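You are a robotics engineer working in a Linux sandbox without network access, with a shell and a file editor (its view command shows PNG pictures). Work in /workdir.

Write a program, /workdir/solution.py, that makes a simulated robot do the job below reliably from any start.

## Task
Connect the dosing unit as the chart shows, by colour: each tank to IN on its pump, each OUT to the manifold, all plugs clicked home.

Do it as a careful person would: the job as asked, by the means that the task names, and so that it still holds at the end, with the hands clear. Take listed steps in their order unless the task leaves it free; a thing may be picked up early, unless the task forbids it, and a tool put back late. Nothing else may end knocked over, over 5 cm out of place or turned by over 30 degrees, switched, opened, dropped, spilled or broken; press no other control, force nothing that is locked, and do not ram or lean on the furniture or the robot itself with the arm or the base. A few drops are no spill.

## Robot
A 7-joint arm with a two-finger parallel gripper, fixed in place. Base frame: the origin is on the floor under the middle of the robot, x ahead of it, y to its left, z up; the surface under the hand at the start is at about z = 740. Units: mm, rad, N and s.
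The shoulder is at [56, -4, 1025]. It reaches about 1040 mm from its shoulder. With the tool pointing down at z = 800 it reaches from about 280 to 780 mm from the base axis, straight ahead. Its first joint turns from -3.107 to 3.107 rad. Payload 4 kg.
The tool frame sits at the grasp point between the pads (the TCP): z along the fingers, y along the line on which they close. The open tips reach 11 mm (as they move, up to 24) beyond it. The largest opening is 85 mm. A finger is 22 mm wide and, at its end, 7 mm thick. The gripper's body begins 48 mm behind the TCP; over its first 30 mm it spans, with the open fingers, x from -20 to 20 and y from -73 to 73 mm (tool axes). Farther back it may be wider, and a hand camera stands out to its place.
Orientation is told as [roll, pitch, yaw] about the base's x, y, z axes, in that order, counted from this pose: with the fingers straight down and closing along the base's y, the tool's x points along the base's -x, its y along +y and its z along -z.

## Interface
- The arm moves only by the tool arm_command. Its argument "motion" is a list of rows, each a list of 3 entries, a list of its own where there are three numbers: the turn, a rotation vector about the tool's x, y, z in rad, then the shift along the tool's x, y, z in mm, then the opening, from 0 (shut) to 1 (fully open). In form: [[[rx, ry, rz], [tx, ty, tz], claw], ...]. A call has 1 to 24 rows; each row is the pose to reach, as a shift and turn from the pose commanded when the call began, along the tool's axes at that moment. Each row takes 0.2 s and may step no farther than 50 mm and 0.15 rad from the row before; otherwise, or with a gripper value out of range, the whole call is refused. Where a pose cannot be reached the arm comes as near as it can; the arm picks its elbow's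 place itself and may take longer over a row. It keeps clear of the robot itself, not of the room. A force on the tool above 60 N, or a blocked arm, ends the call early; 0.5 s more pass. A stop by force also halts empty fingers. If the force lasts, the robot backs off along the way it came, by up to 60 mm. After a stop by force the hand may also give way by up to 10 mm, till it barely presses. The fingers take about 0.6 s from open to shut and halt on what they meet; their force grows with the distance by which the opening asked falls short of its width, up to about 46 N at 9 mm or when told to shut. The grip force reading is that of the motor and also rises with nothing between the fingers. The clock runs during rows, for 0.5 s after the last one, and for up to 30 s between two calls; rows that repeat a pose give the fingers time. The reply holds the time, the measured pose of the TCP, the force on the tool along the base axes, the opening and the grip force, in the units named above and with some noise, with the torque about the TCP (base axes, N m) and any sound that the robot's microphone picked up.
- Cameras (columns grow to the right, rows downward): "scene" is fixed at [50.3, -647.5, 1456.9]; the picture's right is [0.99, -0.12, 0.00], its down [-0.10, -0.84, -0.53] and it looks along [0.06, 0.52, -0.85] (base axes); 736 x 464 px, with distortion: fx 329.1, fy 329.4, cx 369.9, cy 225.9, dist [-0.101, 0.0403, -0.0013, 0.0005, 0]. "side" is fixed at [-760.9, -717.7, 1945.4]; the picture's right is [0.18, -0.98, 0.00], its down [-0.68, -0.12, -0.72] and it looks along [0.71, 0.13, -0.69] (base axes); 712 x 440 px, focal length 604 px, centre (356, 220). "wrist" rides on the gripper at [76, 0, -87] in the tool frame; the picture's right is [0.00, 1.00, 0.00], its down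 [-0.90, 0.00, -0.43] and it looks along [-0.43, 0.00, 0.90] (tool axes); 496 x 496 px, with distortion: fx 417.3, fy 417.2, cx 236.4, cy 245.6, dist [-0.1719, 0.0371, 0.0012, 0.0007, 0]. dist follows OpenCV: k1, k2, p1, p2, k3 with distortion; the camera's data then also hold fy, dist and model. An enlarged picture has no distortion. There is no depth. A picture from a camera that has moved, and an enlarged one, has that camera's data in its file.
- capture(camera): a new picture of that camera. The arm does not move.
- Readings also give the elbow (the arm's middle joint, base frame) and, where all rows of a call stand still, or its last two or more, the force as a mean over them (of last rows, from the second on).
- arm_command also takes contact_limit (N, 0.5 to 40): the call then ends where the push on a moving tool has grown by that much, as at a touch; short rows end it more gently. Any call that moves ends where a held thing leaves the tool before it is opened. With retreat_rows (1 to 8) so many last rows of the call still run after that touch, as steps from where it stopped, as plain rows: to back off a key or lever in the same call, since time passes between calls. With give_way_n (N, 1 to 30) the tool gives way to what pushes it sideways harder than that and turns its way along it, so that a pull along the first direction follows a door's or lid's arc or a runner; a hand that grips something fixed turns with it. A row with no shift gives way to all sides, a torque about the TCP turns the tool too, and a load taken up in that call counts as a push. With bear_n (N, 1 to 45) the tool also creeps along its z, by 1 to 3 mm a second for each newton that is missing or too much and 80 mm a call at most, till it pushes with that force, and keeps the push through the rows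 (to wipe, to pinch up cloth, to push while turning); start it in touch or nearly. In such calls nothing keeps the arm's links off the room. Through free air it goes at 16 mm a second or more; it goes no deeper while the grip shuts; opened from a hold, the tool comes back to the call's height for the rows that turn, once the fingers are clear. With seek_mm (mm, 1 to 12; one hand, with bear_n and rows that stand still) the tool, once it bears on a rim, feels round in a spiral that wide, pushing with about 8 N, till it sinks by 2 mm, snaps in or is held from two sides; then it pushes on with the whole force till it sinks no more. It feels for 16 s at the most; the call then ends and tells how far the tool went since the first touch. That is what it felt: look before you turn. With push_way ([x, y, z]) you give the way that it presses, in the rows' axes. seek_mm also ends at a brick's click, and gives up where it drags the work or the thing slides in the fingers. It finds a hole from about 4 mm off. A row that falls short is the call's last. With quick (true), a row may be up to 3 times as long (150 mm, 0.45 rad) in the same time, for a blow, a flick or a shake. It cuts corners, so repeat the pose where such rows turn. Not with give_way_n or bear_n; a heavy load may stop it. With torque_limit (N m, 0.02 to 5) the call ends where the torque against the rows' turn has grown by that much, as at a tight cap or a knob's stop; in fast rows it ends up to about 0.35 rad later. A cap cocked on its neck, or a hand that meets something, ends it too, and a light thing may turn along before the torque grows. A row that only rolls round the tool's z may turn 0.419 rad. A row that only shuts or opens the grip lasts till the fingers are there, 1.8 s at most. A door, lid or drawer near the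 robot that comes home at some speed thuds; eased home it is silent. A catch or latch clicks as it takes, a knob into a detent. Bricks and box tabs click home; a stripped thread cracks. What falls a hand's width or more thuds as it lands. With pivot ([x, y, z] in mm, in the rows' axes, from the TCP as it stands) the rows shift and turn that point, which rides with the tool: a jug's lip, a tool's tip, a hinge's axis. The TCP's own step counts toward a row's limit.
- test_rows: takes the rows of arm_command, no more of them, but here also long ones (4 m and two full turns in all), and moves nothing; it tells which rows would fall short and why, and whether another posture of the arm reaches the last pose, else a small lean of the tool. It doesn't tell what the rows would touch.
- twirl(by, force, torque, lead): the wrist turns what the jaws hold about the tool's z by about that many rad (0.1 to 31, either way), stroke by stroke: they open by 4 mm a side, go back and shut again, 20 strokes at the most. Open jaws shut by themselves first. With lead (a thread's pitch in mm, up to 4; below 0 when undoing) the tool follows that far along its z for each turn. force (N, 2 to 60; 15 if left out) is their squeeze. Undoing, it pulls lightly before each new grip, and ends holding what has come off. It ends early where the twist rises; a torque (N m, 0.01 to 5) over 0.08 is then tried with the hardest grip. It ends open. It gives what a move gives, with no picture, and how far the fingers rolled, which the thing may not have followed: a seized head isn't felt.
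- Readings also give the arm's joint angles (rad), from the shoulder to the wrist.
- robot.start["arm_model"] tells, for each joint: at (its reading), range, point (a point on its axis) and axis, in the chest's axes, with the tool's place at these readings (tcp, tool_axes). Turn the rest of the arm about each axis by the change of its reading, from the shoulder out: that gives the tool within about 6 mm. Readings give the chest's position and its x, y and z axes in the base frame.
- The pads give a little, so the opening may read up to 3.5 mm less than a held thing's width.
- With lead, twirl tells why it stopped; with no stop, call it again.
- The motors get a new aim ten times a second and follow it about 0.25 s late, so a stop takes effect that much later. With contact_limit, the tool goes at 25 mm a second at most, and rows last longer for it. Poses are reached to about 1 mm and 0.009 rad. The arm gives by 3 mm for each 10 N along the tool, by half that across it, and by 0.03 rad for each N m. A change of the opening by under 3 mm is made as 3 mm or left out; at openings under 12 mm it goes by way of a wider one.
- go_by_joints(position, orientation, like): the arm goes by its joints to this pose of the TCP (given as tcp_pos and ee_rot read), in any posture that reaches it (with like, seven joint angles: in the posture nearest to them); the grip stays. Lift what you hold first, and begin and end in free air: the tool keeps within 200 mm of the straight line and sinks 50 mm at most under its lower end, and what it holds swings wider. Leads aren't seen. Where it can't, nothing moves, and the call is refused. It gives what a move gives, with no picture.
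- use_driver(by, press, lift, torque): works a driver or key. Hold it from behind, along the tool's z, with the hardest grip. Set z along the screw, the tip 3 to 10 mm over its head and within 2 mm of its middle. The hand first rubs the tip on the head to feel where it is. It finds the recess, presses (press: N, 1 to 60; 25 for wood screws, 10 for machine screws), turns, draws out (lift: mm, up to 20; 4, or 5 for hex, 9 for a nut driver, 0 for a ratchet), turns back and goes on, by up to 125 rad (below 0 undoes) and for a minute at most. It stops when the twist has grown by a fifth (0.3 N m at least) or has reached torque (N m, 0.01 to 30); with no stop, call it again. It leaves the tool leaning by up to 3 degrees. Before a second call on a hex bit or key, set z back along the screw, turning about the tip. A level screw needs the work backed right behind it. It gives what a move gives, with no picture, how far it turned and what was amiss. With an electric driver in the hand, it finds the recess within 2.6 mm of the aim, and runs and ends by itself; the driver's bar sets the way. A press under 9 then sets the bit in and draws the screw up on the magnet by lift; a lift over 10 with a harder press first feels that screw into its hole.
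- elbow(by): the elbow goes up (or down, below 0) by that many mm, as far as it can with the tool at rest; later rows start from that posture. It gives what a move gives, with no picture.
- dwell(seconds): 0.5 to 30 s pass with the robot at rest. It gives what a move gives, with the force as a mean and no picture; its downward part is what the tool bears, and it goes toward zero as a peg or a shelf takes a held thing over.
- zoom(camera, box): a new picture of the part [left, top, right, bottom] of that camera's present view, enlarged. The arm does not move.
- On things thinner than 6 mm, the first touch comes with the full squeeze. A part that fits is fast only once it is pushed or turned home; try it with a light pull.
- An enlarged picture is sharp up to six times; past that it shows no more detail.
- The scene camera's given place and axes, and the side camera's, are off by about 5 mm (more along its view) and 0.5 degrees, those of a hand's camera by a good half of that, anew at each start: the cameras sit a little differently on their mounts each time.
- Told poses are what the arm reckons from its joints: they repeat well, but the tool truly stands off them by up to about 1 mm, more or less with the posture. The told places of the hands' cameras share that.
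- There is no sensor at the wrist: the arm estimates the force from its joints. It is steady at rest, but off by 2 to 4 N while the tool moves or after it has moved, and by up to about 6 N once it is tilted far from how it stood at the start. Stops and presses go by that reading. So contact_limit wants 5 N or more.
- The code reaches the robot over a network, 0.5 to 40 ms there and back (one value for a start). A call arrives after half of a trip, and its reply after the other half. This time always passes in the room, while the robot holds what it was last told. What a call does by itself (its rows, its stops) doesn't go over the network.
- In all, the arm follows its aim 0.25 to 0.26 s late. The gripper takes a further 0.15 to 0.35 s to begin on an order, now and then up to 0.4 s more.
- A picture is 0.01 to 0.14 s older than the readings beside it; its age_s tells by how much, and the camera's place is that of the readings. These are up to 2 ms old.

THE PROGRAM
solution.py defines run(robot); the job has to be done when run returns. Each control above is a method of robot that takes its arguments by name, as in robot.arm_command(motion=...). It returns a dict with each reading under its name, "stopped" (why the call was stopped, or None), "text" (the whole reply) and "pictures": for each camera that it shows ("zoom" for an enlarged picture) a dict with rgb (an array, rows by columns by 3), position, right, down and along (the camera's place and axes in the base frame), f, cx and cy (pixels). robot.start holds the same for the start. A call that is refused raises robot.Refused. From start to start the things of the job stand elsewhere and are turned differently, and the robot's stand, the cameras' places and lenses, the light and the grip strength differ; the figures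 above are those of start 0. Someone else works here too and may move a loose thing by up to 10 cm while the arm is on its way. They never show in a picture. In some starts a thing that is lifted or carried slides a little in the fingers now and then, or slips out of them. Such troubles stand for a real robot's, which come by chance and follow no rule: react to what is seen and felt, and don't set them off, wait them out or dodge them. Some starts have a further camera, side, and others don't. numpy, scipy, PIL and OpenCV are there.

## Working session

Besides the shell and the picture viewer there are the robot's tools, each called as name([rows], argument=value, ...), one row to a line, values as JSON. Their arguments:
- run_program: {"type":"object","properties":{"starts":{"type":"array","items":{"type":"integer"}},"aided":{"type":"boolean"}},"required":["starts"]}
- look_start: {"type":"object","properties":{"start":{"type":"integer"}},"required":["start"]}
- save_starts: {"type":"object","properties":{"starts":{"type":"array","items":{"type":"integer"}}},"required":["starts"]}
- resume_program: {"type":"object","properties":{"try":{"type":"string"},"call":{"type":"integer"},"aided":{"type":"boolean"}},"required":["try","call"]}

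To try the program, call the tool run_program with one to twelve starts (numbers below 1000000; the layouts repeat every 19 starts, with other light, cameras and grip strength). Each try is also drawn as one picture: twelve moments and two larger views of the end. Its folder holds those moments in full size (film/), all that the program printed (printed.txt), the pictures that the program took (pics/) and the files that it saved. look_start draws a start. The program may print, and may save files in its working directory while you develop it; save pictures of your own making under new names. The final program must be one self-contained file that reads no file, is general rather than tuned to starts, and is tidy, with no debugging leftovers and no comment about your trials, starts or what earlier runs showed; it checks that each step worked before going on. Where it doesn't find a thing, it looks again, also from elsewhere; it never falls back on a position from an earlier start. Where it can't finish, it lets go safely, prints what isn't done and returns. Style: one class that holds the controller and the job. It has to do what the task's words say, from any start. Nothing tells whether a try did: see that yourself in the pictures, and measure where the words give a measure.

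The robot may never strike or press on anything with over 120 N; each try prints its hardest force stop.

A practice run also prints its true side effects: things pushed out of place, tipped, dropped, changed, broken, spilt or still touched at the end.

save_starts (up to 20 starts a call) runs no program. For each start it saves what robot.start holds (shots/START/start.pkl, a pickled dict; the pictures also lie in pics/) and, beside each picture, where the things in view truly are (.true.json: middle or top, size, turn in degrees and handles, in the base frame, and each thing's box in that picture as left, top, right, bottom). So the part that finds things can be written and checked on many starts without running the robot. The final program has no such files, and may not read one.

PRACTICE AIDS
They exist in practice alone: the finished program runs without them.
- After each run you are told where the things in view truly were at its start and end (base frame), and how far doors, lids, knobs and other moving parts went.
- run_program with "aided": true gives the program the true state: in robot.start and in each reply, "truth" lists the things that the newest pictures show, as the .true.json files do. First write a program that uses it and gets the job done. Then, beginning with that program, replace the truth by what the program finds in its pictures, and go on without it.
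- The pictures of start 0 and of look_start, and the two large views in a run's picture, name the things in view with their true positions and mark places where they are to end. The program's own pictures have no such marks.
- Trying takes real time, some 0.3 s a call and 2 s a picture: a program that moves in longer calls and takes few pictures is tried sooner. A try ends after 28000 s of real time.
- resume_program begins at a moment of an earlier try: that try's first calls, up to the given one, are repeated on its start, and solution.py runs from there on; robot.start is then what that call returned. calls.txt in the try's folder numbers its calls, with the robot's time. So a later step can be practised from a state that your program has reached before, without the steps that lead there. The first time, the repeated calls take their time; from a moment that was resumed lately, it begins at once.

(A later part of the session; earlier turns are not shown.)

```bash
cd /workdir && cat src/f_lay.py src/g_job.py
```

```text
    # ------------------------------------------------------------------ moving hoses on the bench

    @staticmethod
    def outline(plug):
        """Points along a plug, its hose, and the loose plug at its other end."""
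        ends = [end for end in (plug, plug.mate) if isinstance(end, Plug)]
        return np.vstack([end.centre + np.outer(np.arange(-24, 29, 4), end.axis) for end in ends] + [plug.hose])

    @staticmethod
    def laid_out(link, centres, yaws):
        """Points along laid hoses for a link, whose inner plugs have these places and headings."""
        shape = resting_hose(np.arange(-50, HOSE_LENGTH + 51, 15), link.side)[0] * [1, SPLAY, 1]
        return centres[..., None, :] + np.einsum("...ij,kj->...ki", turn(2, yaws), shape)

    def free_room(self, leaving, pictures, link=None):
        """A map of the distance to the nearest hose, or to the ground under those that come before a given
        link. What lies at the points that are leaving does not count."""
        points = self.map_points()
        taken, nearest = np.zeros(MAP_SHAPE, np.uint8), np.full(MAP_SHAPE, np.inf)
        for picture in pictures:
            away = np.linalg.norm((points - self.camera(picture)[0])[..., :2], axis=-1)
            better = self.shows(picture, points) & (away < nearest)
            nearest[better] = away[better]
            taken[better] = sample(picture["any"], self.project(picture, points[better])) > 0.45
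        for cell in self.map_cells(leaving):
            cv2.circle(taken, np.round(cell).astype(int).tolist(), int(12 / MAP_CELL), 0, -1)
        if link:
            taken[self.under_arcs(points, link)] = 1
        return cv2.distanceTransform(1 - taken, cv2.DIST_L2, 5) * MAP_CELL

    def under_arcs(self, points, before=None):
        """Whether the points lie between the unit and a hose that is connected, or that will be
        before the given link is."""
        along, out, _ = np.moveaxis(self.to_unit(points), -1, 0)
        inside = np.zeros(along.shape, bool)
        for i, link in enumerate(self.links):
            if link.ends_in == 2 or before in self.links[i + 1:]:
                a, b = self.to_unit(np.array([link.inner.place, link.outer.place]))[:, 0]
                bulge = 0.42 * np.sqrt(max(HOSE_LENGTH ** 2 - (b - a) ** 2, 1.0))
                inside |= np.hypot((2 * along - a - b) / (b - a), np.maximum(0, out - 38) / bulge) < 1
        return inside

    def on_table(self, points):
        """How far inside the bench's edges, and the unit's face, the points lie."""
        along, out, _ = np.moveaxis(self.to_unit(points), -1, 0)
        return np.minimum(self.middle + BENCH_BEYOND - np.abs(along - self.middle),
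                          np.minimum(out, BENCH_DEPTH - out))

    def out_of_lane(self, points, link):
        """How far the farthest of the points (last but one axis) lies outside a link's lane."""
        along, out, _ = np.moveaxis(self.to_unit(points), -1, 0)
        along = link.side * (along - self.middle)
        across = along + np.tan(LANE_SLANT) * (out - 105)
        return np.max([link.lane[0] - across, across - link.lane[1], 10 - along, 0 * along], axis=(0, -1))

    def cramped(self, centres, yaws):
        """A cost for plugs that lie where the leaning hand comes near the limits of its reach."""
        wrists = centres + (self.lengths[2] + 24) * heading(yaws + np.pi, np.pi / 2 - LEAN)
        span = np.linalg.norm(wrists - self.shoulder, axis=-1)
        return (np.maximum(0, 300 - span) + np.maximum(0, span + 70 - self.lengths[:2].sum())) / 15

    def reluctance(self, points):
        """A cost for points near which something has been tried in vain."""
        return sum(0.8 * (np.linalg.norm((points - place)[..., :2], axis=-1) < 14) for place in self.setbacks)

    def pose_grid(self, alongs, outs, turns):
        """All combinations of places on the bench and headings, as points and yaws."""
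        along, out, yaw = (grid.ravel() for grid in np.meshgrid(alongs, outs, self.facing + np.radians(turns)))
        return (np.column_stack([along, out, np.full(len(out), BARREL_RADIUS)]) @ self.unit_axes.T
                + np.append(self.origin, self.bench)), yaw

    def best_spots(self, socket, centres, yaws, cost):
        """The few best of these plug poses that differ and from which the socket can be reached."""
        cost = cost + self.cramped(centres, yaws) + self.reluctance(centres)
        spots = []
        for i in np.argsort(cost)[:300]:
            spot = Plug(socket.colour, centres[i], heading(yaws[i]), -cost[i])
            if (all(np.linalg.norm(spot.centre - s.centre) > 25 or abs(spot.yaw - s.yaw) > 0.3 for s in spots)
                    and self.route(spot, socket)):
                spots.append(spot)
                if len(spots) == 5:
                    break
        return spots

    def berth_spots(self, link, room):
        """Poses for the inner plug of a link's hose, with room for the whole hose in its berth."""
        along, out, _ = self.to_unit(link.berth.centre)
        centres, yaws = self.pose_grid(along + np.arange(-60, 61, 10), out + np.arange(-30, 31, 10),
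                                       -link.side * np.arange(5, 56, 10))
        shapes = self.laid_out(link, centres, yaws)
        gaps = sample(room, self.map_cells(shapes))
        reach = np.abs(self.to_unit(shapes)[..., 0] - self.middle).max(1)
        cost = (np.maximum(0, 36 - gaps.min(1)) / 10 + (gaps < 10).sum(1) / 4
                + np.maximum(0, 35 - self.on_table(shapes).min(1)) / 5
                + np.maximum(0, reach + 100 - self.middle - BENCH_BEYOND) / 10 + self.out_of_lane(shapes, link) / 15
                + np.linalg.norm(centres - link.berth.centre, axis=1) / 60 + np.abs(wrap(yaws - link.berth.yaw)))
        return self.best_spots(link.inner, centres, yaws, cost)

    def plug_spots(self, plug, link, socket, pictures, springy):
        """Poses with room for the fingers to which a plug can be moved. A hose that is plugged in at the
        other end springs back toward its resting shape, so they then lie near that end; for a springy
        one so near that it is laid over the connected hoses."""
        leaving = self.outline(replace(plug, mate=None, hose=plug.hose[:len(plug.hose) // 2]))
        room = self.free_room(leaving, pictures, None if springy else link)
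        side = link.side if socket is link.outer or link.ends_in == 0 else -link.side
        if link.ends_in:
            rest = self.from_unit(self.to_unit(plug.mate.place)[0] + side * HOSE_WIDTH, 50, BARREL_RADIUS)
            alongs, reach = self.to_unit(rest)[0] + side * np.arange(-30, 211, 10), 45 if springy else 130
        else:
            rest = plug.centre
            alongs, reach = self.to_unit(rest)[0] + np.arange(-120, 121, 10), 40
        centres, yaws = self.pose_grid(alongs, np.arange(60, 271, 10), -side * np.arange(-15, 91, 15))
        line = centres[:, None] + heading(yaws)[:, None] * [[-30], [-12], [0], [20]]
        gaps = (sample(room, self.map_cells(line)) + [12, 0, 4, 14]).min(1)
        stretch = np.linalg.norm(centres - rest, axis=1)
        natural = self.facing - side * (0.25 + stretch / 200) if link.ends_in else link.berth.yaw
        cost = (np.maximum(0, 50 - gaps) / 12 + np.maximum(0, 27 - gaps) / 2 + np.maximum(0, stretch - reach) / 25
                + np.linalg.norm(centres - plug.centre, axis=1) / 200 + 2 * wrap(yaws - natural) ** 2)
        return self.best_spots(socket, centres, yaws, cost)

    def spare_grips(self, holds, colour, others, picture):
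        """Grips at the holds as (cost, hold, grip), the best first."""
        grips = []
        for hold in holds:
            if (self.on_table(hold.point) < 12
                    or sample(picture["tint"][colour], self.project(picture, hold.point[None])) < 0.4):
                continue
            for facing in (hold.yaw, hold.yaw + np.pi):
                for lean in (0.0, 0.35, -0.35):
                    grip = self.grip_at(hold.point, facing, lean, hold.width)
                    if (self.hand_fits(grip.place, grip.axes, grip.opening)
                            and np.isfinite(self.postures(grip.place, grip.axes)[1]).any()):
                        crowding = min(self.crowding(grip, colour, picture, others), 100)
                        grips.append((hold.drawback + abs(lean) + 0.1 * abs(wrap(facing - self.facing))
                                      + 2 * self.under_arcs(hold.point) + self.reluctance(hold.point)
                                      + crowding / (20 if hold.width > BARREL_RADIUS else 12), hold, grip))
        return sorted(grips, key=lambda option: option[0])[:25]

    @staticmethod
    def hose_hold(hose, index, drawback):
        """A hold on a traced hose, heading toward the plug that the trace began at."""
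        way = hose[index - 2] - hose[index + 2]
        return Hold(hose[index], np.arctan2(way[1], way[0]), index * TRACE_STEP, 2 * HOSE_RADIUS, drawback)

    @staticmethod
    def landing(hold, grip, centre, yaw, side):
        """The hand's pose when the held hose rests with its plug at this place and heading, and its other
        end on that side."""
        (resting,), (resting_yaw,) = resting_hose(np.array([hold.length]), side)
        swivel = turn(2, yaw + resting_yaw - hold.yaw)
        return ((centre + turn(2, yaw) @ resting) * [1, 1, 0] + swivel @ (grip.place - hold.point * [1, 1, 0]),
                swivel @ grip.axes)

    def drags(self, plug, side, spots, others, picture):
        """Ways to move a plug to one of the spots, holding its barrel or its hose, whose other end
        belongs on that side; as (cost, point, grip, poses). A loop in the hose is unwound. From under
        another hose the plug is first drawn out backward or, as a tight bend would leave a kink in a
        half connected hose, swept out wide."""
        hose = self.track(self.trace(picture, plug, 40))
        crossing = max(self.crossed_at(plug, picture, 30), loop_at(plug.hose))
        unwinding = bend(plug.hose) - np.pi * side
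        anchored = isinstance(plug.mate, Socket)
        anchor = (self.seated_plug(plug.mate) if anchored else plug.mate).tail
        wide = Plug(plug.colour, self.from_unit(self.to_unit(anchor)[0] - side * 235, 225, BARREL_RADIUS),
                    heading(self.facing + side * 1.5))
        holds = [Hold(plug.tail - length * plug.axis, plug.yaw, length, 2 * BARREL_RADIUS, 0.0)
                 for length in (-15, -21, -27, -33)]
        holds += [self.hose_hold(hose, i, 0.6 + i / 7) for i in range(3, len(hose) - 2)]
        for hold in holds:
            hold.drawback += 7 * (hold.length + PLUG_LENGTH < crossing + 10)

        def pose_at(spot, hold, grip):
            angle = np.clip(unwinding + wrap(spot.yaw - plug.yaw - unwinding), -2.6, 2.6)
            return self.landing(hold, grip, spot.centre, plug.yaw + angle, side)

        for cost, hold, grip in self.spare_grips(holds, plug.colour, others, picture):
            behind, offset = hold.length + PLUG_LENGTH, grip.place - hold.point
            freeing = 0 < crossing <= behind - 10
            freed, facing = grip.place - freeing * (crossing + 25) * heading(hold.yaw), grip.axes
            if anchored and freeing:
                freed, facing = pose_at(wide, hold, grip)
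            rise = (60 + 0.4 * behind) * UP
            for spot in spots:
                drop, axes = pose_at(spot, hold, grip)
                way = [tethered(place - offset, anchor, HOSE_LENGTH - hold.length - 50) + offset
                       for place in (freed + 3 * UP, freed + rise, drop + rise, drop)]
                yield (cost - spot.score + np.linalg.norm(way[-1] - drop) / 20, hold.point, grip,
                       list(zip(way, (facing, facing, axes, axes))))

    def lifts(self, plug, link, spots, others, picture):
        """Ways to lift a loose hose by its middle, so that both plugs hang, and to lay it down with
        this plug on one of the spots; as (cost, point, grip, poses). The hand comes down on an arc
        round the plugs, which keeps the hose stretched."""
        hose, middle = plug.hose, len(plug.hose) // 2
        holds = [self.hose_hold(hose, i, abs(i - middle) / 5) for i in range(3, len(hose) - 3)]
        ahead = (plug.centre + plug.mate.centre) / 2 - hose[middle]
        buried = self.under_arcs(self.outline(plug)).any()
        for cost, hold, grip in self.spare_grips(holds, plug.colour, others, picture):
            offset = hold.length - middle * TRACE_STEP
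            hold = replace(hold, length=HOSE_LENGTH / 2 + np.clip(offset, -70, 70))
            hang = HANGING_LENGTH + abs(offset)
            first = grip.place + (20 * UP - 70 * unit(ahead) if buried else 0.1 * ahead + 0.35 * hang * UP)
            top = grip.place + (0.0 if buried else 0.6) * ahead + (hang + 60) * UP
            for spot in spots:
                drop, axes = self.landing(hold, grip, spot.centre, spot.yaw, link.side)
                way = [drop + reach * HANGING_LENGTH * spot.axis + height * hang * UP
                       for reach, height in ((1.04, 1.25), (0.98, 0.98), (0.55, 0.84), (0.17, 0.5))]
                yield (cost - spot.score, hold.point, grip,
                       [(first, grip.axes), self.stretched(top, grip.axes),
                        *(self.stretched(place, axes) for place in way), (drop, axes)])

    def shift(self, options):
        """Carries out the best feasible one of the ways to move a hose."""
        for _, point, grip, poses in sorted(options, key=lambda option: option[0])[:80]:
            drop, axes = poses[-1]
            poses = [(grip.place + APPROACH_HEIGHT * UP, grip.axes), *poses[:-1], (drop + 15 * UP, axes)]
            found = self.hand_fits(drop, axes, grip.opening) and self.plan(poses, pull=0.05)
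            if found and all(self.hand_fits(*pose, grip.opening) for pose, _ in found[2]):
                break
        else:
            raise Trouble("found no way to move a hose")
        self.setbacks.append(point)
        self.set_opening(grip.opening)
        self.travel(*poses[0], found[1][0])
        self.slide(grip.place + 50 * UP, grip.axes)
        self.take_hold(grip, 8.0)
        raised = (self.aim[0][2] - grip.place[2]) * UP
        for place, facing in poses[1:3]:
            self.pull(place + raised, facing)
        self.carry(poses[3:4])
        self.settle(3.0)
        self.carry(poses[4:])
        self.slide(drop + raised, step=2, contact_limit=7)
        self.let_go(RELEASE_OPENING)
        self.lift_clear()

    # ------------------------------------------------------------------ the job

    def plan_links(self):
        """Orders the links from the middle of the unit outward and gives each hose a lane on the
        bench, beyond those before it. So no plug comes to lie under a connected hose."""
        def offset(socket):
            return self.to_unit(socket.place)[0] - self.middle

        pairs = sorted(((s, s.partner) for s in self.sockets if s.role in ("IN", "OUT")),
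                       key=lambda pair: abs(offset(pair[0]) + offset(pair[1])))
        for i, (inner, outer) in enumerate(pairs):
            side, begin, innermost = np.sign(offset(outer)), FIRST_LANE + i * LANE_WIDTH / 2, i < 2
            lane = (-np.inf if innermost else begin, begin + LANE_WIDTH if i + 2 < len(pairs) else np.inf)
            place = self.from_unit(self.middle + side * (begin + 20), 80 if innermost else 105, BARREL_RADIUS)
            yaw = self.facing - side * LANE_SLANT * (1.0 if i else 0.5)
            self.links.append(Link(inner, outer, side, lane, Plug(inner.colour, place, heading(yaw))))

    @staticmethod
    def inner_end(plug, link):
        """The plug of a loose hose from which it bends toward the link's side."""
        return plug if link.side * bend(plug.hose[15:-15]) > 0 else plug.mate

    def lane_of(self, plug, links):
        """The index of the link in whose lane a loose hose lies, else -1. The more often a hose was laid
        there, the less exactly it has to."""
        outline = self.outline(plug)
        fits = [(link.inner.colour != plug.colour, self.out_of_lane(outline, link), k) for k, link in enumerate(links)
                if self.out_of_lane(outline, link) < 20 + 45 * link.moves ** 0.5
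                and (link.moves > 2 or not self.under_arcs(outline, link).any())]
        return min(fits)[2] if fits and self.on_table(outline).min() > -70 else -1

    def burden(self, lower, upper):
        """A cost for lifting a hose from under another, which is carried along if it lies near the hold."""
        points = lower.covered[cdist(lower.covered, self.outline(upper)).min(1) < 8]
        return 4 * (cdist(points, [lower.hose[len(lower.hose) // 2]]) < 80).any() + 0.6 * (len(points) > 0)

    def next_move(self, hoses, links):
        """The first move, as (hose, link), of the best way to get the hoses into their lanes, none under
        a later one; None if they are there. It avoids lifting a hose from under another or laying it on
        one, if need be by parking one in the wrong lane. A hose is given by one of its plugs."""
        burdens = [[0 if upper is lower else self.burden(lower, upper) for upper in hoses] for lower in hoses]
        places = [self.lane_of(hose, links) for hose in hoses]
        homes = [k if k >= 0 and links[k].inner.colour == hose.colour and k not in places[:i] else -1
                 for i, (hose, k) in enumerate(zip(hoses, places))]
        homes = [-1 if any(burdens[i][j] and later > k and links[k].moves + links[later].moves < 5
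                           for j, later in enumerate(homes)) else k for i, k in enumerate(homes)]
        blocks = [[5 * (place == k if place >= 0 else
                        cdist(self.outline(hose), self.laid_out(link, link.berth.centre, link.berth.yaw)).min() < 20)
                   for hose, place in zip(hoses, places)] for k, link in enumerate(links)]
        wanted = sum(min(sum(hose.colour == c for hose in hoses), sum(link.inner.colour == c for link in links))
                     for c in range(len(COLOURS)))
        queue, done = [(0.0, (-1,) * len(hoses), ())], set()
        while queue:
            cost, moved, first = heapq.heappop(queue)
            if moved in done:
                continue
            done.add(moved)
            lanes = [home if lane < 0 else lane for lane, home in zip(moved, homes)]
            if sum(lane >= 0 and links[lane].inner.colour == hose.colour for hose, lane in zip(hoses, lanes)) == wanted:
                return (hoses[first[0]], links[first[1]]) if first else None
            free = set(range(len(links))) - set(lanes)
            for i, hose in enumerate(hoses):
                lying = [j for j, lane in enumerate(moved) if lane < 0 and j != i]
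                effort = 1 + (moved[i] < 0) * (sum(burdens[i][j] for j in lying) + 2 * self.reluctance(hose.hose.mean(0)))
                for k in free | ({homes[i]} - {-1} if moved[i] < 0 else set()):
                    if moved[i] >= 0 or k != places[i] or links[k].inner.colour == hose.colour:
                        step = (effort + sum(blocks[k][j] for j in lying) + 0.2 * (k + 2 in free)
                                + np.linalg.norm(hose.centre - links[k].berth.centre) / 5000)
                        heapq.heappush(queue, (cost + step, (*moved[:i], k, *moved[i + 1:]), first or (i, k)))
        return None

    def berth(self, plug, link, plugs, pictures):
        """Lays a loose hose into a link's lane."""
        plug = self.inner_end(plug, link)
        self.setbacks.append(plug.hose.mean(0))
        self.expected.append(link.berth.centre)
        spots = self.berth_spots(link, self.free_room(self.outline(plug), pictures, link))
        from_middle = np.abs(np.linspace(-1, 1, len(plug.hose))) + (self.on_table(plug.hose) < 0)
        picture = self.look_down(plug.hose[from_middle.argmin()], 360)
        self.shift(self.lifts(plug, link, spots, [p for p in plugs if p not in (plug, plug.mate)], picture))
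        link.moves += 1
        del self.setbacks[-2:]

    def put_in(self, plug, link, socket, pictures):
        """Puts a plug into its socket, or first moves it to where it can be taken."""
        plug, others, picture = self.inspect(plug)
        crossing = self.crossed_at(plug, picture)
        route = (self.crowding(self.plug_grip(plug), plug.colour, picture, others) <= 8 + 15 * link.misses
                 and self.reluctance(plug.centre) < 1.5 and plug.score > 0 and crossing < 25
                 and self.route(plug, socket, crossing > 0))
        if route:
            self.connect(plug, socket, picture, route)
            link.misses = 0
        else:
            link.misses += 1
            springy = link.ends_in > 0 and (crossing >= 25 or link.misses % 3 == 0)
            spots = self.plug_spots(plug, link, socket, pictures + [picture], springy)
            self.shift(self.drags(plug, link.side if socket is link.inner else -link.side, spots, others, picture))

    def begin_link(self):
        """With no hose half connected: moves a hose to its lane or, once all lie there, goes on with
        the first plug of the next link."""
        waiting = [link for link in self.links if link.ends_in == 0]
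        plugs, pictures = self.survey(lambda seen: sum(p.hose is not None for p in seen) >= 2 * len(waiting))
        hoses = [plug for i, plug in enumerate(plugs) if isinstance(plug.mate, Plug) and plug.mate not in plugs[:i]]
        move = self.next_move(hoses, waiting)
        if move:
            return self.berth(*move, plugs, pictures)
        ready = [(hose, link) for k, link in enumerate(waiting) for hose in hoses
                 if hose.colour == link.inner.colour and self.lane_of(hose, waiting) == k]
        if not ready:
            raise Trouble("found no plug to go on with")
        hose, link = ready[0]
        if link.misses % 3 == 2 or (link.moves < 5 and loop_at(hose.hose)):
            link.misses += 1
            return self.berth(hose, link, plugs, pictures)
        self.put_in(self.inner_end(hose, link), link, link.inner, pictures)

    def finish_link(self, link):
        """Goes on with the second plug of a link."""
        filled = link.inner if link.inner.filled else link.outer
        plugs, pictures = self.survey(lambda seen: any(plug.mate is filled for plug in seen),
                                      0.6 * filled.partner.place + 0.4 * filled.place)
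        plug = next((plug for plug in plugs if plug.mate is filled), None)
        if plug is None:
            raise Trouble(f"lost sight of the hose from {filled}")
        self.put_in(plug, link, filled.partner, pictures)

    def advance(self):
        """Takes one step of the job; tells whether there was one left."""
        if any("pop" in sound for sound in self.sounds):
            self.sounds.clear()
            self.doubtful += [socket for socket in self.sockets if socket.filled]
        begun = [link for link in self.links if link.ends_in == 1]
        if not self.links:
            self.calibrate(self.find_sockets())
            self.plan_links()
        elif self.doubtful:
            self.check_socket()
        elif begun:
            self.checked = False
            self.finish_link(begun[0])
        elif any(link.ends_in == 0 for link in self.links):
            self.checked = False
            self.begin_link()
        elif not self.checked:
            self.doubtful, self.checked = list(self.sockets), True
        else:
            return False
        return True

    def run(self):
        failures = 0
        for _ in range(MOST_STEPS):
            try:
                if not self.advance():
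                    break
                failures = 0
            except (Trouble, self.robot.Refused) as trouble:
                print(f"Trying again: {trouble}.")
                failures += 1
                with suppress(Trouble, self.robot.Refused):
                    self.put_down()
                if failures == MOST_FAILURES:
                    break
        if not self.links:
            print("Nothing is connected: the sockets were not found.")
            return
        with suppress(Trouble, self.robot.Refused):
            self.look_down(self.from_unit(self.middle, 150, 0), 500)
        missing = [str(socket) for socket in self.sockets if not socket.home]
        print(f"Not clicked home: {', '.join(missing)}." if missing else "All twelve plugs are home.")
```

```bash
cd /workdir && cat src/e_job.py
```

```text
    # ------------------------------------------------------------------ taking hold

    def grip_at(self, point, yaw, lean, width):
        """The grip whose lowest finger edge is at the bench, or level with a raised point's
        underside."""
        axes = hand_axes(yaw, lean)
        corner = np.append(point[:2], max(point[2] - GRIP_LOW, self.bench + 0.7))
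        opening = BARREL_OPENING if width > 2 * HOSE_RADIUS else HOSE_OPENING
        place = corner - axes @ [FINGER_HALF * np.sign(lean), 0, self.tip_length(width)]
        return Grip(place, axes, opening, width)

    def plug_grip(self, plug):
        """The grip with which a plug can be put in."""
        return self.grip_at(plug.centre - GRIP_BACK * heading(plug.yaw), plug.yaw, LEAN, 2 * BARREL_RADIUS)

    def crowding(self, grip, colour, picture, others):
        """The area, in square mm, that hoses and other plugs take of the fingers' way. Hoses of other
        colours count between the fingers too, as they may be raised and get caught there."""
        tip = self.tip_length(grip.width)
        gaps = np.arange(grip.width / 2 + 3, grip.opening / 2 + FINGER_THICKNESS + 2, 1.5)
        shape = np.array([(x, side * y, tip) for x in np.arange(-15, 15.1, 1.5) for y in gaps for side in (-1, 1)])
        points = shape @ grip.axes.T + grip.place
        points = points[points[:, 2] < points[:, 2].min() + 12] * [1, 1, 0] + (self.bench + 5) * UP
        taken = sample(picture["any"], self.project(picture, points)) > 0.45
        for other in others:
            offsets = (points - other.centre)[:, :2]
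            along = np.clip(offsets @ other.axis[:2], -BARREL_HALF - COLLAR_LENGTH, BARREL_HALF + NIPPLE_LENGTH)
            taken |= np.linalg.norm(offsets - np.outer(along, other.axis[:2]), axis=1) < COLLAR_RADIUS
        shape = np.array([(x, y, tip - back) for x in (-FINGER_HALF, 0, FINGER_HALF)
                          for y in np.linspace(-1, 1, 15) * (grip.opening / 2 + 3) for back in range(0, 41, 5)])
        foreign = np.delete(picture["tint"], colour, axis=0).max(0)
        caught = sample(foreign, self.project(picture, shape @ grip.axes.T + grip.place)) > 0.45
        return (taken.sum() + caught.sum()) * 1.5 ** 2

    def crossed_at(self, plug, picture, steps=20):
        """How far behind a plug's tip the last hose lies that crosses over it or over the first
        part of its own hose; 0 if none does."""
        front = plug.centre + np.outer(np.arange(BARREL_HALF + NIPPLE_LENGTH, -24, -TRACE_STEP), plug.axis)
        pixels = self.project(picture, np.vstack([front, self.track(self.trace(picture, plug, steps))]))
        foreign = np.delete(picture["tint"], plug.colour, axis=0).max(0)
        over = sample(cv2.dilate(foreign, np.ones((2, 2))), pixels) > 0.5
        over &= sample(picture["tint"][plug.colour], pixels) < 0.4
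        return TRACE_STEP * (np.flatnonzero(over).max(initial=-1) + 1)

    def take_hold(self, grip, leeway):
        """Lowers the open fingers till they touch, at most leeway too high, and shuts them."""
        self.slide(grip.place + 12 * UP, grip.axes, step=6, contact_limit=10)
        for _ in range(2):
            self.slide(grip.place - 4 * UP, grip.axes, step=1.5, contact_limit=7)
            rest = self.pose()[0][2] - grip.place[2]
            if rest < 2.5:
                break
        if rest > leeway:
            raise Trouble("the fingers came down on something")
        self.slide(grip.place + (rest + 1.0) * UP, grip.axes)
        width = self.set_opening(0.0)
        if not grip.width - 3.5 < width < grip.width + 1.5:
            raise Trouble(f"the fingers shut to {width:.1f} mm instead of {grip.width:.0f} mm")

    def let_go(self, opening):
        """Opens the fingers and draws them back along their own line."""
        self.set_opening(opening)
        place, axes = self.aim
        self.slide(place - 35 * axes[:, 2] + 10 * UP, step=12)

    def lift_clear(self):
        """Raises the fingers over all hoses."""
        place = self.aim[0]
        if place[2] < self.bench + 110:
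            self.slide(np.append(place[:2], self.bench + 115), step=20)

    def put_down(self):
        """After a setback: lays down what the fingers may hold, and lifts the hand."""
        self.aim = place, axes = self.pose()
        if self.opening == 0:
            _, out, height = self.to_unit(place + axes[:, 2] * self.tip_length(2 * BARREL_RADIUS))
            if self.state["grip_width"] > 3 and height > 15:
                self.slide(place + self.unit_axes[:, 1] * max(0.0, 90 - out), step=5, contact_limit=15)
                self.slide(self.aim[0] - (height - 9) * UP, step=5, contact_limit=8)
            self.let_go(RELEASE_OPENING)
        self.shed()
        self.lift_clear()
        self.shed()

    # ------------------------------------------------------------------ putting a plug in

    def held_at(self, grip, plug):
        """A plug's middle and axis in the tool frame of a grip."""
        return grip.axes.T @ (plug.centre - grip.place), grip.axes.T @ heading(plug.yaw)

    def pose_for(self, held, socket, out, up=0.0):
        """The hand's pose that holds the plug on the socket's axis, so far out from home and up."""
        centre, axis = held
        lean = np.clip(np.arctan2(axis[2], -axis[0]), LEAN - 0.12, LEAN + 0.15)
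        axes = hand_axes(self.facing, lean)
        tip = centre + (BARREL_HALF + NIPPLE_LENGTH) * axis
        return socket.place + (NIPPLE_LENGTH - out) * self.inward + up * UP - axes @ tip, axes

    def transfer(self, plug, socket, pinned):
        """The hand's poses from a plug on the bench to just before its socket. A plug that lies
        under a hose is first drawn out backward."""
        grip = self.plug_grip(plug)
        held = self.held_at(grip, plug)
        freed = grip.place + 3 * UP - heading(plug.yaw) * (35.0 if pinned else 0.0)
        lifted = (freed + (CARRY_HEIGHT - BARREL_RADIUS) * UP
                  + self.unit_axes[:, 1] * max(0.0, 70 - self.to_unit(plug.centre)[1]))
        return [(freed, grip.axes), (lifted, grip.axes),
                self.pose_for(held, socket, 60, CARRY_HEIGHT - SOCKET_HEIGHT), self.pose_for(held, socket, 42, 31)]

    def route(self, plug, socket, pinned=False):
        """The planned way that takes a plug from the bench into its socket, or None."""
        grip = self.plug_grip(plug)
        if not self.hand_fits(grip.place, grip.axes, grip.opening):
            return None
        return self.plan([(grip.place + APPROACH_HEIGHT * UP, grip.axes), *self.transfer(plug, socket, pinned),
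                          self.pose_for(self.held_at(grip, plug), socket, 0)], pull=0.05)

    def carry(self, poses):
        """Takes what is held through the poses."""
        found = self.plan([self.aim] + poses, first=self.joints())
        if found is None:
            raise Trouble("found no way for the arm")
        self.follow(found[2], 8.0)

    def measure_held(self, held, colour):
        """Finds from a close picture how the plug lies in the fingers; None if it is not seen there
        or has slid too far."""
        self.settle()
        place, axes = self.pose()
        centre, axis = place + axes @ held[0], axes @ held[1]
        picture = self.zoom_on(centre - 4 * axis, 32)
        side = axes[:, 1]
        top = np.cross(axis, side)

        def poses(values):
            return (centre + values[:, :3] @ [axis, top, side],
                    unit(axis + values[:, 3:] @ [top, side]))

        def score(values, progress):
            return (self.rear_match(picture, colour, *poses(values), 1.5 - 1.1 * progress)
                    - ((values / [40, 60, 12, 3, 0.3]) ** 2).sum(1))

        fits = np.array([self.maximise(score, [0, rise, 0, pitch, 0], [3, 2.5, 0.5, 0.08, 0.01], rounds=12)
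                         for rise, pitch in ((0, 0), (-5, 0), (5, 0), (0, -0.2), (0, 0.2))])
        best = fits[[score(fits, 1.0).argmax()]]
        if score(best, 0.7)[0] < 0.4 or best[0, 0] < -6 or abs(best[0, 3]) > 0.22:
            return None
        centre, axis = poses(best)
        return axes.T @ (centre[0] - place), axes.T @ axis[0]

    def push(self, nose, home):
        """Pushes the plug straight on, ever harder and rocking it a little about its nose, till it
        clicks. Home is the hand's pose at the click. Gives how far the plug still stands out."""
        target, axes = home[0] + home[1] @ nose, home[1]
        heard, zero, trim = len(self.sounds), np.array(self.state["force"]), np.zeros(3)
        rocking = [ROCKING * [np.sin(a), 0, np.cos(a)] @ self.unit_axes.T for a in np.arange(8) * np.pi / 4]

        def out():
            place, facing = self.pose()
            return (target - place - facing @ nose) @ self.inward

        def pose(depth, force, tilt=np.zeros(3)):
            facing = cv2.Rodrigues(tilt)[0] @ axes
            return self.loaded((target - depth * self.inward - facing @ nose, facing), nose, force)

        self.drive([pose(depth, np.zeros(3)) for depth in np.linspace(out(), NIPPLE_LENGTH / 2, 8)])
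        for force in PUSH_FORCES:
            depth, load = max(out() - 1, -2), force * self.inward + trim
            self.drive([pose(depth, load, tilt) for tilt in rocking] + [pose(depth, load)] * 3)
            if "snap" in " ".join(self.sounds[heard:]) or (force > 12 and out() > NIPPLE_LENGTH - 3):
                break
            felt = self.state["force"] - zero
            trim += 0.5 * (felt - (felt @ self.inward) * self.inward)
        self.drive([pose(out(), share * load) for share in (0.75, 0.5, 0.25, 0.0)])
        return out()

    def insert(self, nominal, socket):
        """Brings the held plug into the socket, trying beside the aim if it meets the rim. Tells
        whether it went in."""
        for miss in ((0, 0), (0, 0), (0, 2), (0, -2), (2, 0), (-2, 0)):
            held = self.measure_held(nominal, socket.colour)
            if held is None:
                break
            place, axes = self.pose_for(held, socket, 0)
            place = place + self.unit_axes[:, [0, 2]] @ miss
            self.slide(place - (NIPPLE_LENGTH + 16) * self.inward, axes, step=10)
            self.slide(place - (NIPPLE_LENGTH + 5) * self.inward, axes, step=4)
            nose = held[0] + (BARREL_HALF + 0.7 * NIPPLE_LENGTH) * held[1]
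            if self.push(nose, (place, axes)) < NIPPLE_LENGTH - 3:
                return True
            self.slide(self.aim[0] - 16 * self.inward, step=4)
            self.slide(*self.pose_for(held, socket, 42, 31), step=10)
        return False

    def connect(self, plug, socket, picture, route):
        """Takes a plug from the bench and puts it into the socket."""
        _, joints, way = route
        self.setbacks.append(plug.centre)
        self.set_opening(BARREL_OPENING)
        self.travel(*way[0][0], joints[0])
        self.settle()
        seen = self.fit_plug(plug, [picture, self.look()], 2.5)
        if seen.score < 0.5 or np.linalg.norm((seen.centre - plug.centre)[:2]) > 8:
            raise Trouble("a plug is no longer where it was seen")
        grip = self.plug_grip(seen)
        self.slide(grip.place + 50 * UP, grip.axes)
        self.take_hold(grip, 3.5)
        freed, *poses = self.transfer(seen, socket, self.crossed_at(plug, picture) > 0)
        self.slide(self.aim[0] + freed[0] - grip.place, step=10)
        self.carry(poses)
        self.doubtful.append(socket)
        if not self.insert(self.held_at(grip, seen), socket):
            self.carry([poses[1], poses[0], (grip.place + 20 * UP, grip.axes)])
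            raise Trouble(f"the plug would not go into {socket}")
        self.let_go(BARREL_OPENING + 3)
        self.settle()
        gap = self.seat_gap(socket)
        self.lift_clear()
        if gap is not None and gap < SEAT_TOLERANCE:
            socket.filled = socket.home = True
            self.doubtful.remove(socket)
            self.setbacks.clear()

    def press_home(self, socket, gap):
        """Takes a plug that is not quite home by its collar and presses on the back of its barrel."""
        axes = hand_axes(self.facing, LEAN)
        corner = np.array([-FINGER_HALF, 0, self.tip_length(2 * COLLAR_RADIUS)])
        place = socket.place - (2 * BARREL_HALF + gap + 2) * self.inward + UP - axes @ corner
        found = self.plan([(place - 70 * axes[:, 2], axes), (place, axes), (place + 12 * self.inward, axes)],
                          pull=0.05)
        if found is None:
            raise Trouble(f"{socket} is out of reach")
        self.set_opening(BARREL_OPENING)
        self.travel(place - 70 * axes[:, 2], axes, found[1][0])
        self.slide(place, axes, step=5, contact_limit=10)
        if self.set_opening(0.0) > 2 * COLLAR_RADIUS - 4:
            self.push(corner + axes.T @ self.inward * (2 * BARREL_HALF + 0.7 * NIPPLE_LENGTH),
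                      (place + (gap + 2) * self.inward, axes))
        self.let_go(BARREL_OPENING)
        self.lift_clear()

    def check_socket(self):
        """Looks at the nearest doubtful socket: is a plug in it, and home? If it is not, presses it."""
        here = self.to_unit(self.pose()[0])[0]
        socket = min(self.doubtful, key=lambda s: abs(self.to_unit(s.place)[0] - here))
        socket.filled = True
        gap = self.seat_gap(socket) if self.faces(socket) else None
        for turned, steep in ((0.0, 0.75), (0.3, 0.55), (-0.3, 0.9)):
            if gap is None:
                with suppress(Trouble):
                    self.look_at(socket.place, [(3 * abs(side - turned) + 3 * abs(slope - steep) + distance / 500,
                                                 self.facing + side, slope, distance, 0.05)
                                                for side in (0, -0.3, 0.3) for slope in (0.55, 0.75, 0.9)
                                                for distance in (230, 270)])
                    gap = self.seat_gap(socket)
        socket.filled, socket.home = gap is not None, gap is not None and gap < SEAT_TOLERANCE
        if socket.filled and not socket.home and socket.presses < 4:
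            socket.presses += 1
            self.press_home(socket, gap)
        else:
            self.doubtful = [other for other in self.doubtful if other is not socket]

    def faces(self, socket):
        """Whether the camera now has a good close view of a plug in this socket."""
        camera = self.present_camera()
        sight = socket.place - 30 * self.inward - camera["position"]
        return (self.opening == FULL_OPENING and np.linalg.norm(sight) < 300
                and 0.45 < unit(sight) @ self.inward < 0.85 and abs(unit(sight) @ camera["right"]) < 0.24
                and abs(unit(sight) @ camera["down"]) < 0.35)
```

```bash
cd /workdir && cat src/b_arm.py
```

```text
class DosingJob:
    """Controller and job."""

    def __init__(self, robot):
        self.robot = robot
        self.state = robot.start
        self.aim = self.pose()
        self.opening = FULL_OPENING
        self.sounds = []
        self.bench = BENCH_GUESS
        self.sockets = []
        self.origin = self.unit_axes = self.inward = self.facing = self.middle = None
        self.camera_error = np.zeros(6)
        self.setbacks = []
        self.doubtful = []
        self.links = []
        self.expected = []
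        self.checked = False
        self.random = np.random.default_rng(0)
        self.read_arm_model()
        self.read_camera()

    # ------------------------------------------------------------------ kinematics

    def read_arm_model(self):
        """Brings the arm's joint axes to the base frame, with all joints at zero."""
        model = self.state["arm_model"]
        chest = np.array(self.state["chest axes"]).T
        origin = np.array(self.state["chest position"])
        self.low, self.high = np.array(model["range"]).T
        self.pivots = np.array(model["point"]) @ chest.T + origin
        self.axes = unit(np.array(model["axis"]) @ chest.T)
        self.home = chest @ model["tcp"] + origin, chest @ np.array(model["tool_axes"]).T
        place, axes, self.pivots, self.axes = self.forward(-np.array(model["at"]))
        self.home = place, axes
        self.shoulder = np.append(self.pivots[0, :2], self.pivots[1, 2])
        self.lengths = np.diff([*self.pivots[1::2, 2], place[2]])

    def forward(self, joints):
        """TCP, tool axes, and a point and the direction of each joint's axis."""
        rotation, shift, points, axes = np.eye(3), np.zeros(3), [], []
        for point, axis, angle in zip(self.pivots, self.axes, joints):
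            points.append(rotation @ point + shift)
            axes.append(rotation @ axis)
            step = cv2.Rodrigues(axis * angle)[0]
            shift = shift + rotation @ (point - step @ point)
            rotation = rotation @ step
        return (rotation @ self.home[0] + shift, rotation @ self.home[1],
                np.array(points), np.array(axes))

    def postures(self, place, axes):
        """Joint angles for each elbow swivel and both wrist flips, and what each costs."""
        upper, fore, hand = self.lengths
        reach = place - hand * axes[:, 2] - self.shoulder
        span = np.linalg.norm(reach)
        ahead = reach / span
        left = unit(np.cross(UP, ahead))
        along = (upper ** 2 - fore ** 2 + span ** 2) / (2 * span)
        out = np.sqrt(max(upper ** 2 - along ** 2, 1.0))
        elbow = along * ahead + out * (np.outer(np.cos(SWIVELS), np.cross(ahead, left))
                                       + np.outer(np.sin(SWIVELS), left))
        q1, q2 = np.arctan2(elbow[:, 1], elbow[:, 0]), np.arccos(unit(elbow)[:, 2])
        frame = turn(2, q1) @ turn(1, q2)
        forearm = np.einsum("nji,nj->ni", frame, unit(reach - elbow))
        q3 = -np.arctan2(forearm[:, 1], forearm[:, 0])
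        q4 = np.arccos(np.clip(forearm[:, 2], -1, 1))
        frame = frame @ turn(2, -q3) @ turn(1, q4)
        wrist = frame.transpose(0, 2, 1) @ axes @ self.home[1].T
        q5 = -np.arctan2(wrist[:, 1, 2], wrist[:, 0, 2])
        q6 = np.arccos(np.clip(wrist[:, 2, 2], -1, 1))
        q7 = -np.arctan2(wrist[:, 2, 1], -wrist[:, 2, 0])
        joints = wrap(np.vstack([np.stack([q1, q2, q3, q4, q5, q6, q7], 1),
                                 np.stack([q1, q2, q3, q4, q5 + np.pi, -q6, q7 + np.pi], 1)]))
        margin = np.minimum(joints - self.low, self.high - joints) * [1, 1, 1, 4, 1, 1, 1]
        kink = np.abs(joints[:, 5])
        elbow = np.tile(elbow + self.shoulder, (2, 1))
        pole = np.linalg.norm(elbow[:, :2] - STAND_POLE, axis=1)
        cost = (1.5 * np.tile(SWIVELS, 2) ** 2 + 8 * (np.maximum(0, 0.5 - margin) ** 2).sum(1)
                + 8 * np.maximum(0, 0.6 - kink) ** 2 + 6 * np.maximum(0, 0.35 - joints[:, 1]) ** 2
                + (np.maximum(0, 220 - pole) / 60) ** 2)
        cost[(margin.min(1) < 0.14) | (kink < 0.2) | (joints[:, 1] < 0.1) | (pole < 150)
             | (elbow[:, 2] < self.bench + 380) | (span > upper + fore - 12)] = np.inf
        return joints, cost

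    @staticmethod
    def between(start, end):
        """Poses at small steps on the straight way from start to end, without the first."""
        twist = Rotation.from_matrix(start[1].T @ end[1]).as_rotvec()
        shift = end[0] - start[0]
        count = int(max(np.linalg.norm(shift) / 50, np.linalg.norm(twist) / 0.25)) + 1
        return [(start[0] + part * shift, start[1] @ cv2.Rodrigues(part * twist)[0])
                for part in np.arange(1, count + 1) / count]

    def plan(self, poses, first=None, pull=0.0):
        """Smoothly joined postures through the poses, as (cost, joints at each pose, whole way).

        With first, the way begins in that posture; with pull, near the present one. None if no
        such way exists.
        """
        way, marks = [poses[0]], [0]
        for start, end in zip(poses, poses[1:]):
            way += self.between(start, end)
            marks.append(len(way) - 1)
        if first is None:
            joints, total = self.postures(*way[0])
            total = total + pull * np.abs(joints - self.joints()).sum(1)
        else:
            joints, total = np.array([first]), np.zeros(1)
        layers, links = [joints], []
        for pose in way[1:]:
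            joints, cost = self.postures(*pose)
            step = np.abs(joints[:, None] - layers[-1][None])
            options = total + np.where(step.max(2) < 0.8, (step ** 2).sum(2), np.inf)
            links.append(options.argmin(1))
            total = options.min(1) + cost * 3 / len(way)
            layers.append(joints)
            if not np.isfinite(total).any():
                return None
        if not np.isfinite(total).any():
            return None
        picks = [total.argmin()]
        for link in reversed(links):
            picks.append(link[picks[-1]])
        chain = [layer[pick] for layer, pick in zip(layers, reversed(picks))]
        return total.min(), [chain[mark] for mark in marks], list(zip(way, chain))

    def solve(self, place, axes, joints):
        """Polishes nearly right joint angles so that they give the pose exactly."""
        for _ in range(4):
            at, facing, points, spins = self.forward(joints)
            error = np.append((place - at) / 300, Rotation.from_matrix(axes @ facing.T).as_rotvec())
            jacobian = np.vstack([np.cross(spins, at - points).T / 300, spins.T])
            joints = joints + jacobian.T @ np.linalg.solve(
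                jacobian @ jacobian.T + 1e-4 * np.eye(6), error)
        return joints

    def stretched(self, place, axes):
        """The pose, with the fingers leaning away from the shoulder as far as the arm's reach demands."""
        hinge = unit(np.cross(place - self.shoulder, UP))
        for lean in np.arange(0.0, 1.1, 0.05):
            leaning = cv2.Rodrigues(lean * hinge)[0] @ axes
            if np.linalg.norm(place - self.lengths[2] * leaning[:, 2] - self.shoulder) < self.lengths[:2].sum() - 35:
                break
        return place, leaning

    def loaded(self, pose, point, force):
        """The pose to command so that the yielding arm stands at the given one while it exerts a
        force at a point of the tool frame."""
        place, axes = pose
        at, _, points, spins = self.forward(self.joints())
        jacobian = np.vstack([np.cross(spins, at - points).T, spins.T])
        give = JOINT_GIVE * jacobian @ jacobian.T
        give[:3, :3] += axes @ np.diag(TOOL_GIVE) @ axes.T
        give[3:, 3:] += TWIST_GIVE * np.eye(3)
        offset = give @ np.append(force, np.cross(axes @ point, force))
        return place + offset[:3], cv2.Rodrigues(offset[3:])[0] @ axes

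    # ------------------------------------------------------------------ obstacles

    @staticmethod
    def tip_length(opening):
        """How far the finger tips reach beyond the TCP."""
        return 24.0 - 57.0 + np.sqrt(57.0 ** 2 - (opening / 2 - 6.0) ** 2)

    def hand_points(self, opening):
        """Points on the surface of the hand and wrist, in the tool frame."""
        tip, gap = self.tip_length(opening), opening / 2
        sections = [(tip, 11, gap, gap + 7), (tip - 12, 11, gap, gap + 8),
                    (tip - 24, 11, gap, gap + 14), (tip - 36, 12, gap, gap + 20),
                    (tip - 46, 17, gap, gap + 26), (tip - 58, 19, 0, gap / 2 + 48),
                    (-48, 20, 0, gap / 4 + 63), (-62, 20, 0, gap / 4 + 63),
                    (-78, 20, 0, gap / 4 + 63)]
        points = [(x * wide, side * y, z) for z, wide, inner, outer in sections
                  for x in (-1, 0, 1) for side in (-1, 1) for y in np.linspace(inner, outer, 3)]
        points += [(radius * np.cos(a), radius * np.sin(a), z)
                   for z, radius in ((-80, 38), (-105, 39), (-135, 40), (-170, 45), (-220, 45),
                                     (-270, 47), (-320, 50))
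                   for a in np.arange(12) * np.pi / 6]
        for xs, wide, zs in (((-54, -38), 20, (-88, -110, -135)), ((62, 102), 17, (-75, -115)),
                             ((50, 86), 47, (-140, -190))):
            points += [(x, y, z) for x in xs for y in (-wide, 0, wide) for z in zs]
        return np.array(points, float)

    def to_unit(self, points):
        return (points - np.append(self.origin, self.bench)) @ self.unit_axes

    def from_unit(self, along, out, height):
        return np.append(self.origin, self.bench) + self.unit_axes @ [along, out, height]

    def obstacles(self):
        """The unit, the things behind it and the seated plugs, as boxes in unit coordinates."""
        at = {role: sorted(self.to_unit(s.place)[0] for s in self.sockets if s.role == role)
              for role in ROLES}
        tanks, manifold = at["tank"], at["manifold"]
        boxes = [(tanks[0] - 60, manifold[-1] + 40, 0, 0, 135),
                 (tanks[0] - 60, at["OUT"][-1] + 35, 0, 0, 220),
                 (tanks[0] - 60, tanks[-1] + 55, 9, 0, 26),
                 (tanks[0] - 60, tanks[-1] + 55, 4, 125, 155),
                 (tanks[0] - 400, tanks[0], -40, 0, 160),
                 (at["OUT"][-1], manifold[-1] + 500, -30, 0, 200),
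                 (at["IN"][-1], manifold[-1] + 500, -80, 0, 400)]
        for pair in zip(at["IN"], at["OUT"]):
            middle = np.mean(pair)
            boxes += [(middle - 36, middle + 36, 18, 80, 151), (middle - 28, middle + 28, 22, 92, 138)]
        for socket in self.sockets:
            if socket.filled:
                along = self.to_unit(socket.place)[0]
                boxes.append((along - 8, along + 8, 40, SOCKET_HEIGHT - 8, SOCKET_HEIGHT + 8))
        boxes = np.array(boxes, float)
        back = np.where(boxes[:, 3] == SOCKET_HEIGHT - 8, 0.0, -600.0)
        return np.stack([boxes[:, 0], back, boxes[:, 3]], 1), boxes[:, [1, 2, 4]]

    def clearance(self, points, boxes=None):
        """How far the nearest of the points (last but one axis) stays from any obstacle."""
        if not self.sockets:
            return (points[..., 2] - self.bench - 230).min(-1)
        low, high = boxes or self.obstacles()
        local = self.to_unit(points)[..., None, :]
        return np.maximum(low - local, local - high).max(-1).min((-1, -2))

    def hand_fits(self, place, axes, opening):
        return self.clearance(self.hand_points(opening) @ axes.T + place) > 4

    def swing_is_clear(self, start, end, floor):
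        """Whether the hand stays clear, and over the floor height, on a straight joint move."""
        shape = self.hand_points(self.opening)
        frames = [self.forward(start + part * (end - start))
                  for part in np.linspace(0, 1, int(np.abs(end - start).max() / 0.06) + 3)]
        hands = np.array([shape @ axes.T + place for place, axes, _, _ in frames])
        gaps, lows = self.clearance(hands), hands[..., 2].min(1)
        pole = min(np.linalg.norm(points[3, :2] - STAND_POLE) for _, _, points, _ in frames)
        return (gaps.min() > min(25.0, gaps[0] - 2, gaps[-1] - 2) and pole > 120
                and lows.min() > min(floor, lows[0] - 3, lows[-1] - 3))

    # ------------------------------------------------------------------ moving

    def pose(self):
        return (np.array(self.state["tcp_pos"], float),
                Rotation.from_euler("xyz", self.state["ee_rot"]).as_matrix() @ DOWN_POSE)

    def joints(self):
        return np.array(self.state["joint angles"], float)

    def take(self, reply, aim):
        """Keeps a reply, the sounds in it, and the pose that is commanded after it."""
        self.state = reply
        if reply.get("heard"):
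            self.sounds.append(str(reply["heard"]))
        reached = self.pose()
        settled = aim and not reply["stopped"] and np.linalg.norm(reached[0] - aim[0]) < 3
        self.aim = aim if settled else reached
        return reply

    def swing(self, place, axes, joints):
        """One move by the joints into the given posture. If that is refused, a long move is made
        in parts and a short one by rows."""
        angles = Rotation.from_matrix(axes @ DOWN_POSE).as_euler("xyz")
        try:
            reply = self.robot.go_by_joints(position=place.tolist(), orientation=angles.tolist(),
                                            like=joints.tolist())
        except self.robot.Refused:
            here = self.joints()
            move = self.swing if np.abs(joints - here).max() > 1.0 else lambda p, r, _: self.slide(p, r)
            for via in (here + (joints - here) / 3, here + (joints - here) * 2 / 3):
                move(*self.forward(via)[:2], via)
            move(place, axes, joints)
            reply = self.state
        if self.take(reply, (place, axes))["stopped"] or np.linalg.norm(self.pose()[0] - place) > 15:
            self.shed()
            raise Trouble(f"a move fell short: {reply['stopped']}")

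    def follow(self, way, slack):
        """Goes along a planned way in as few joint moves as keep the TCP within slack of it."""
        places = np.array([pose[0] for pose, _ in way])
        starts, legs = places[:-1], np.diff(places, axis=0)
        done = 0
        while done < len(way) - 1:
            here = self.joints()
            for goal in range(len(way) - 1, done, -1):
                pose, joints = way[goal]
                joints = self.solve(*pose, joints)
                track = np.array([self.forward(here + part * (joints - here))[0]
                                  for part in np.linspace(0.1, 0.9, 7)])[:, None] - starts
                share = np.clip((track * legs).sum(2) / ((legs ** 2).sum(1) + 1e-6), 0, 1)
                stray = np.linalg.norm(track - share[..., None] * legs, axis=2).min(1).max()
                if stray < slack and self.swing_is_clear(here, joints, self.bench + 70):
                    break
            self.swing(*pose, joints)
            done = goal

    def travel(self, place, axes, joints=None):
        """Takes the empty hand through free air to a pose, by way of high poses if need be."""
        if joints is None:
            options, cost = self.postures(place, axes)
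            if not np.isfinite(cost).any():
                raise Trouble("a pose is out of reach")
            joints = options[np.argmin(cost + 0.4 * np.abs(options - self.joints()).sum(1))]
        goal = self.solve(place, axes, joints)
        floor = self.bench + 80
        if self.swing_is_clear(self.joints(), goal, floor):
            return self.swing(place, axes, goal)
        direct = self.plan([(place, axes), self.pose()], first=joints)
        if direct and np.abs(direct[1][-1] - self.joints()).max() < 0.8:
            shape = self.hand_points(self.opening)
            gaps = self.clearance(np.array([shape @ r.T + p for (p, r), _ in direct[2]]))
            if gaps.min() > min(25.0, gaps[0] - 2, gaps[-1] - 2):
                return self.follow(direct[2][::-1], 15.0)
        ends = (self.pose(), self.joints()), ((place, axes), joints)
        climbs = [[self.climb(*end, height) or [end] for end in ends] for height in (200, 280, 360)]
        for shares in [()] + [(0.5,)] * 6 + [(0.0, 1.0), (0.25, 0.75)] * 6:
            for rise, fall in climbs:
                first, last = rise[-1][1], self.solve(*fall[-1][0], fall[-1][1])
                vias = [first + share * (last - first) for share in shares]
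                for via in vias:
                    via[1:4] = self.random.uniform(*RAISED_ARM)
                chain = [first, *vias, last]
                if all(self.swing_is_clear(a, b, floor + 40) for a, b in zip(chain, chain[1:])):
                    self.follow(rise, 20.0)
                    for via in vias:
                        self.swing(*self.forward(via)[:2], via)
                    self.swing(*fall[-1][0], last)
                    return self.follow(fall[::-1], 20.0)
        raise Trouble("found no free way for the arm")

    def climb(self, pose, joints, height):
        """A planned way from a posture up to a height over the bench, away from the unit."""
        place, axes = pose
        top = np.append(place[:2], max(place[2], self.bench + height))
        if self.sockets:
            top = top + self.unit_axes[:, 1] * max(0.0, 90 - self.to_unit(top)[1])
        upright = hand_axes(np.arctan2(-axes[0, 1], axes[1, 1]), 0.0)
        for facing in (axes, upright):
            found = self.plan([pose, (top, facing)], first=joints)
            if found:
                return found[2]
        return None

    def slide(self, place, axes=None, step=30.0, **options):
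        """A short straight move of the TCP."""
        start, facing = self.aim
        axes = facing if axes is None else axes
        shift = facing.T @ (place - start)
        twist = Rotation.from_matrix(facing.T @ axes).as_rotvec()
        count = min(24, int(max(np.linalg.norm(shift) / step, np.linalg.norm(twist) / 0.1)) + 1)
        rows = [[(twist * part).tolist(), (shift * part).tolist(), self.opening / FULL_OPENING]
                for part in np.arange(1, count + 1) / count]
        return self.take(self.robot.arm_command(motion=rows, **options), (place, axes))

    def pull(self, place, axes):
        """A slow straight move with something held, which ends if that is caught."""
        if self.slide(place, axes, step=15, contact_limit=16)["stopped"]:
            raise Trouble(f"a hose is caught or lost: {self.state['stopped']}")

    def drive(self, poses):
        """Commands the poses, one a row, however far the hand falls short of them."""
        start, facing = self.aim
        rows = [[Rotation.from_matrix(facing.T @ axes).as_rotvec().tolist(), (facing.T @ (place - start)).tolist(),
                 self.opening / FULL_OPENING] for place, axes in poses]
        if self.take(self.robot.arm_command(motion=rows), None)["stopped"]:
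            raise Trouble(f"a push stopped: {self.state['stopped']}")
        self.aim = poses[-1]

    def set_opening(self, opening):
        """Opens or shuts the fingers and gives the width that they reach."""
        self.opening = float(opening)
        return self.slide(self.aim[0])["grip_width"]

    def shed(self):
        """Lets a hose slip off that may be caught on the empty fingers: as far as there is room, the hand
        gives way to its pull and opens wide."""
        if not self.opening:
            return
        for _ in range(3):
            pull = np.array(self.state["force"])
            slack = self.aim[0] + 25 * unit(pull)
            slack[2] = max(slack[2], min(self.aim[0][2], self.bench + 85))
            if np.linalg.norm(pull) > 8 and self.hand_fits(slack, self.aim[1], self.opening):
                self.slide(slack, step=10)
        if self.hand_fits(*self.aim, FULL_OPENING):
            self.set_opening(FULL_OPENING)

    def settle(self, seconds=0.5):
        self.take(self.robot.dwell(seconds=seconds), self.aim)
```

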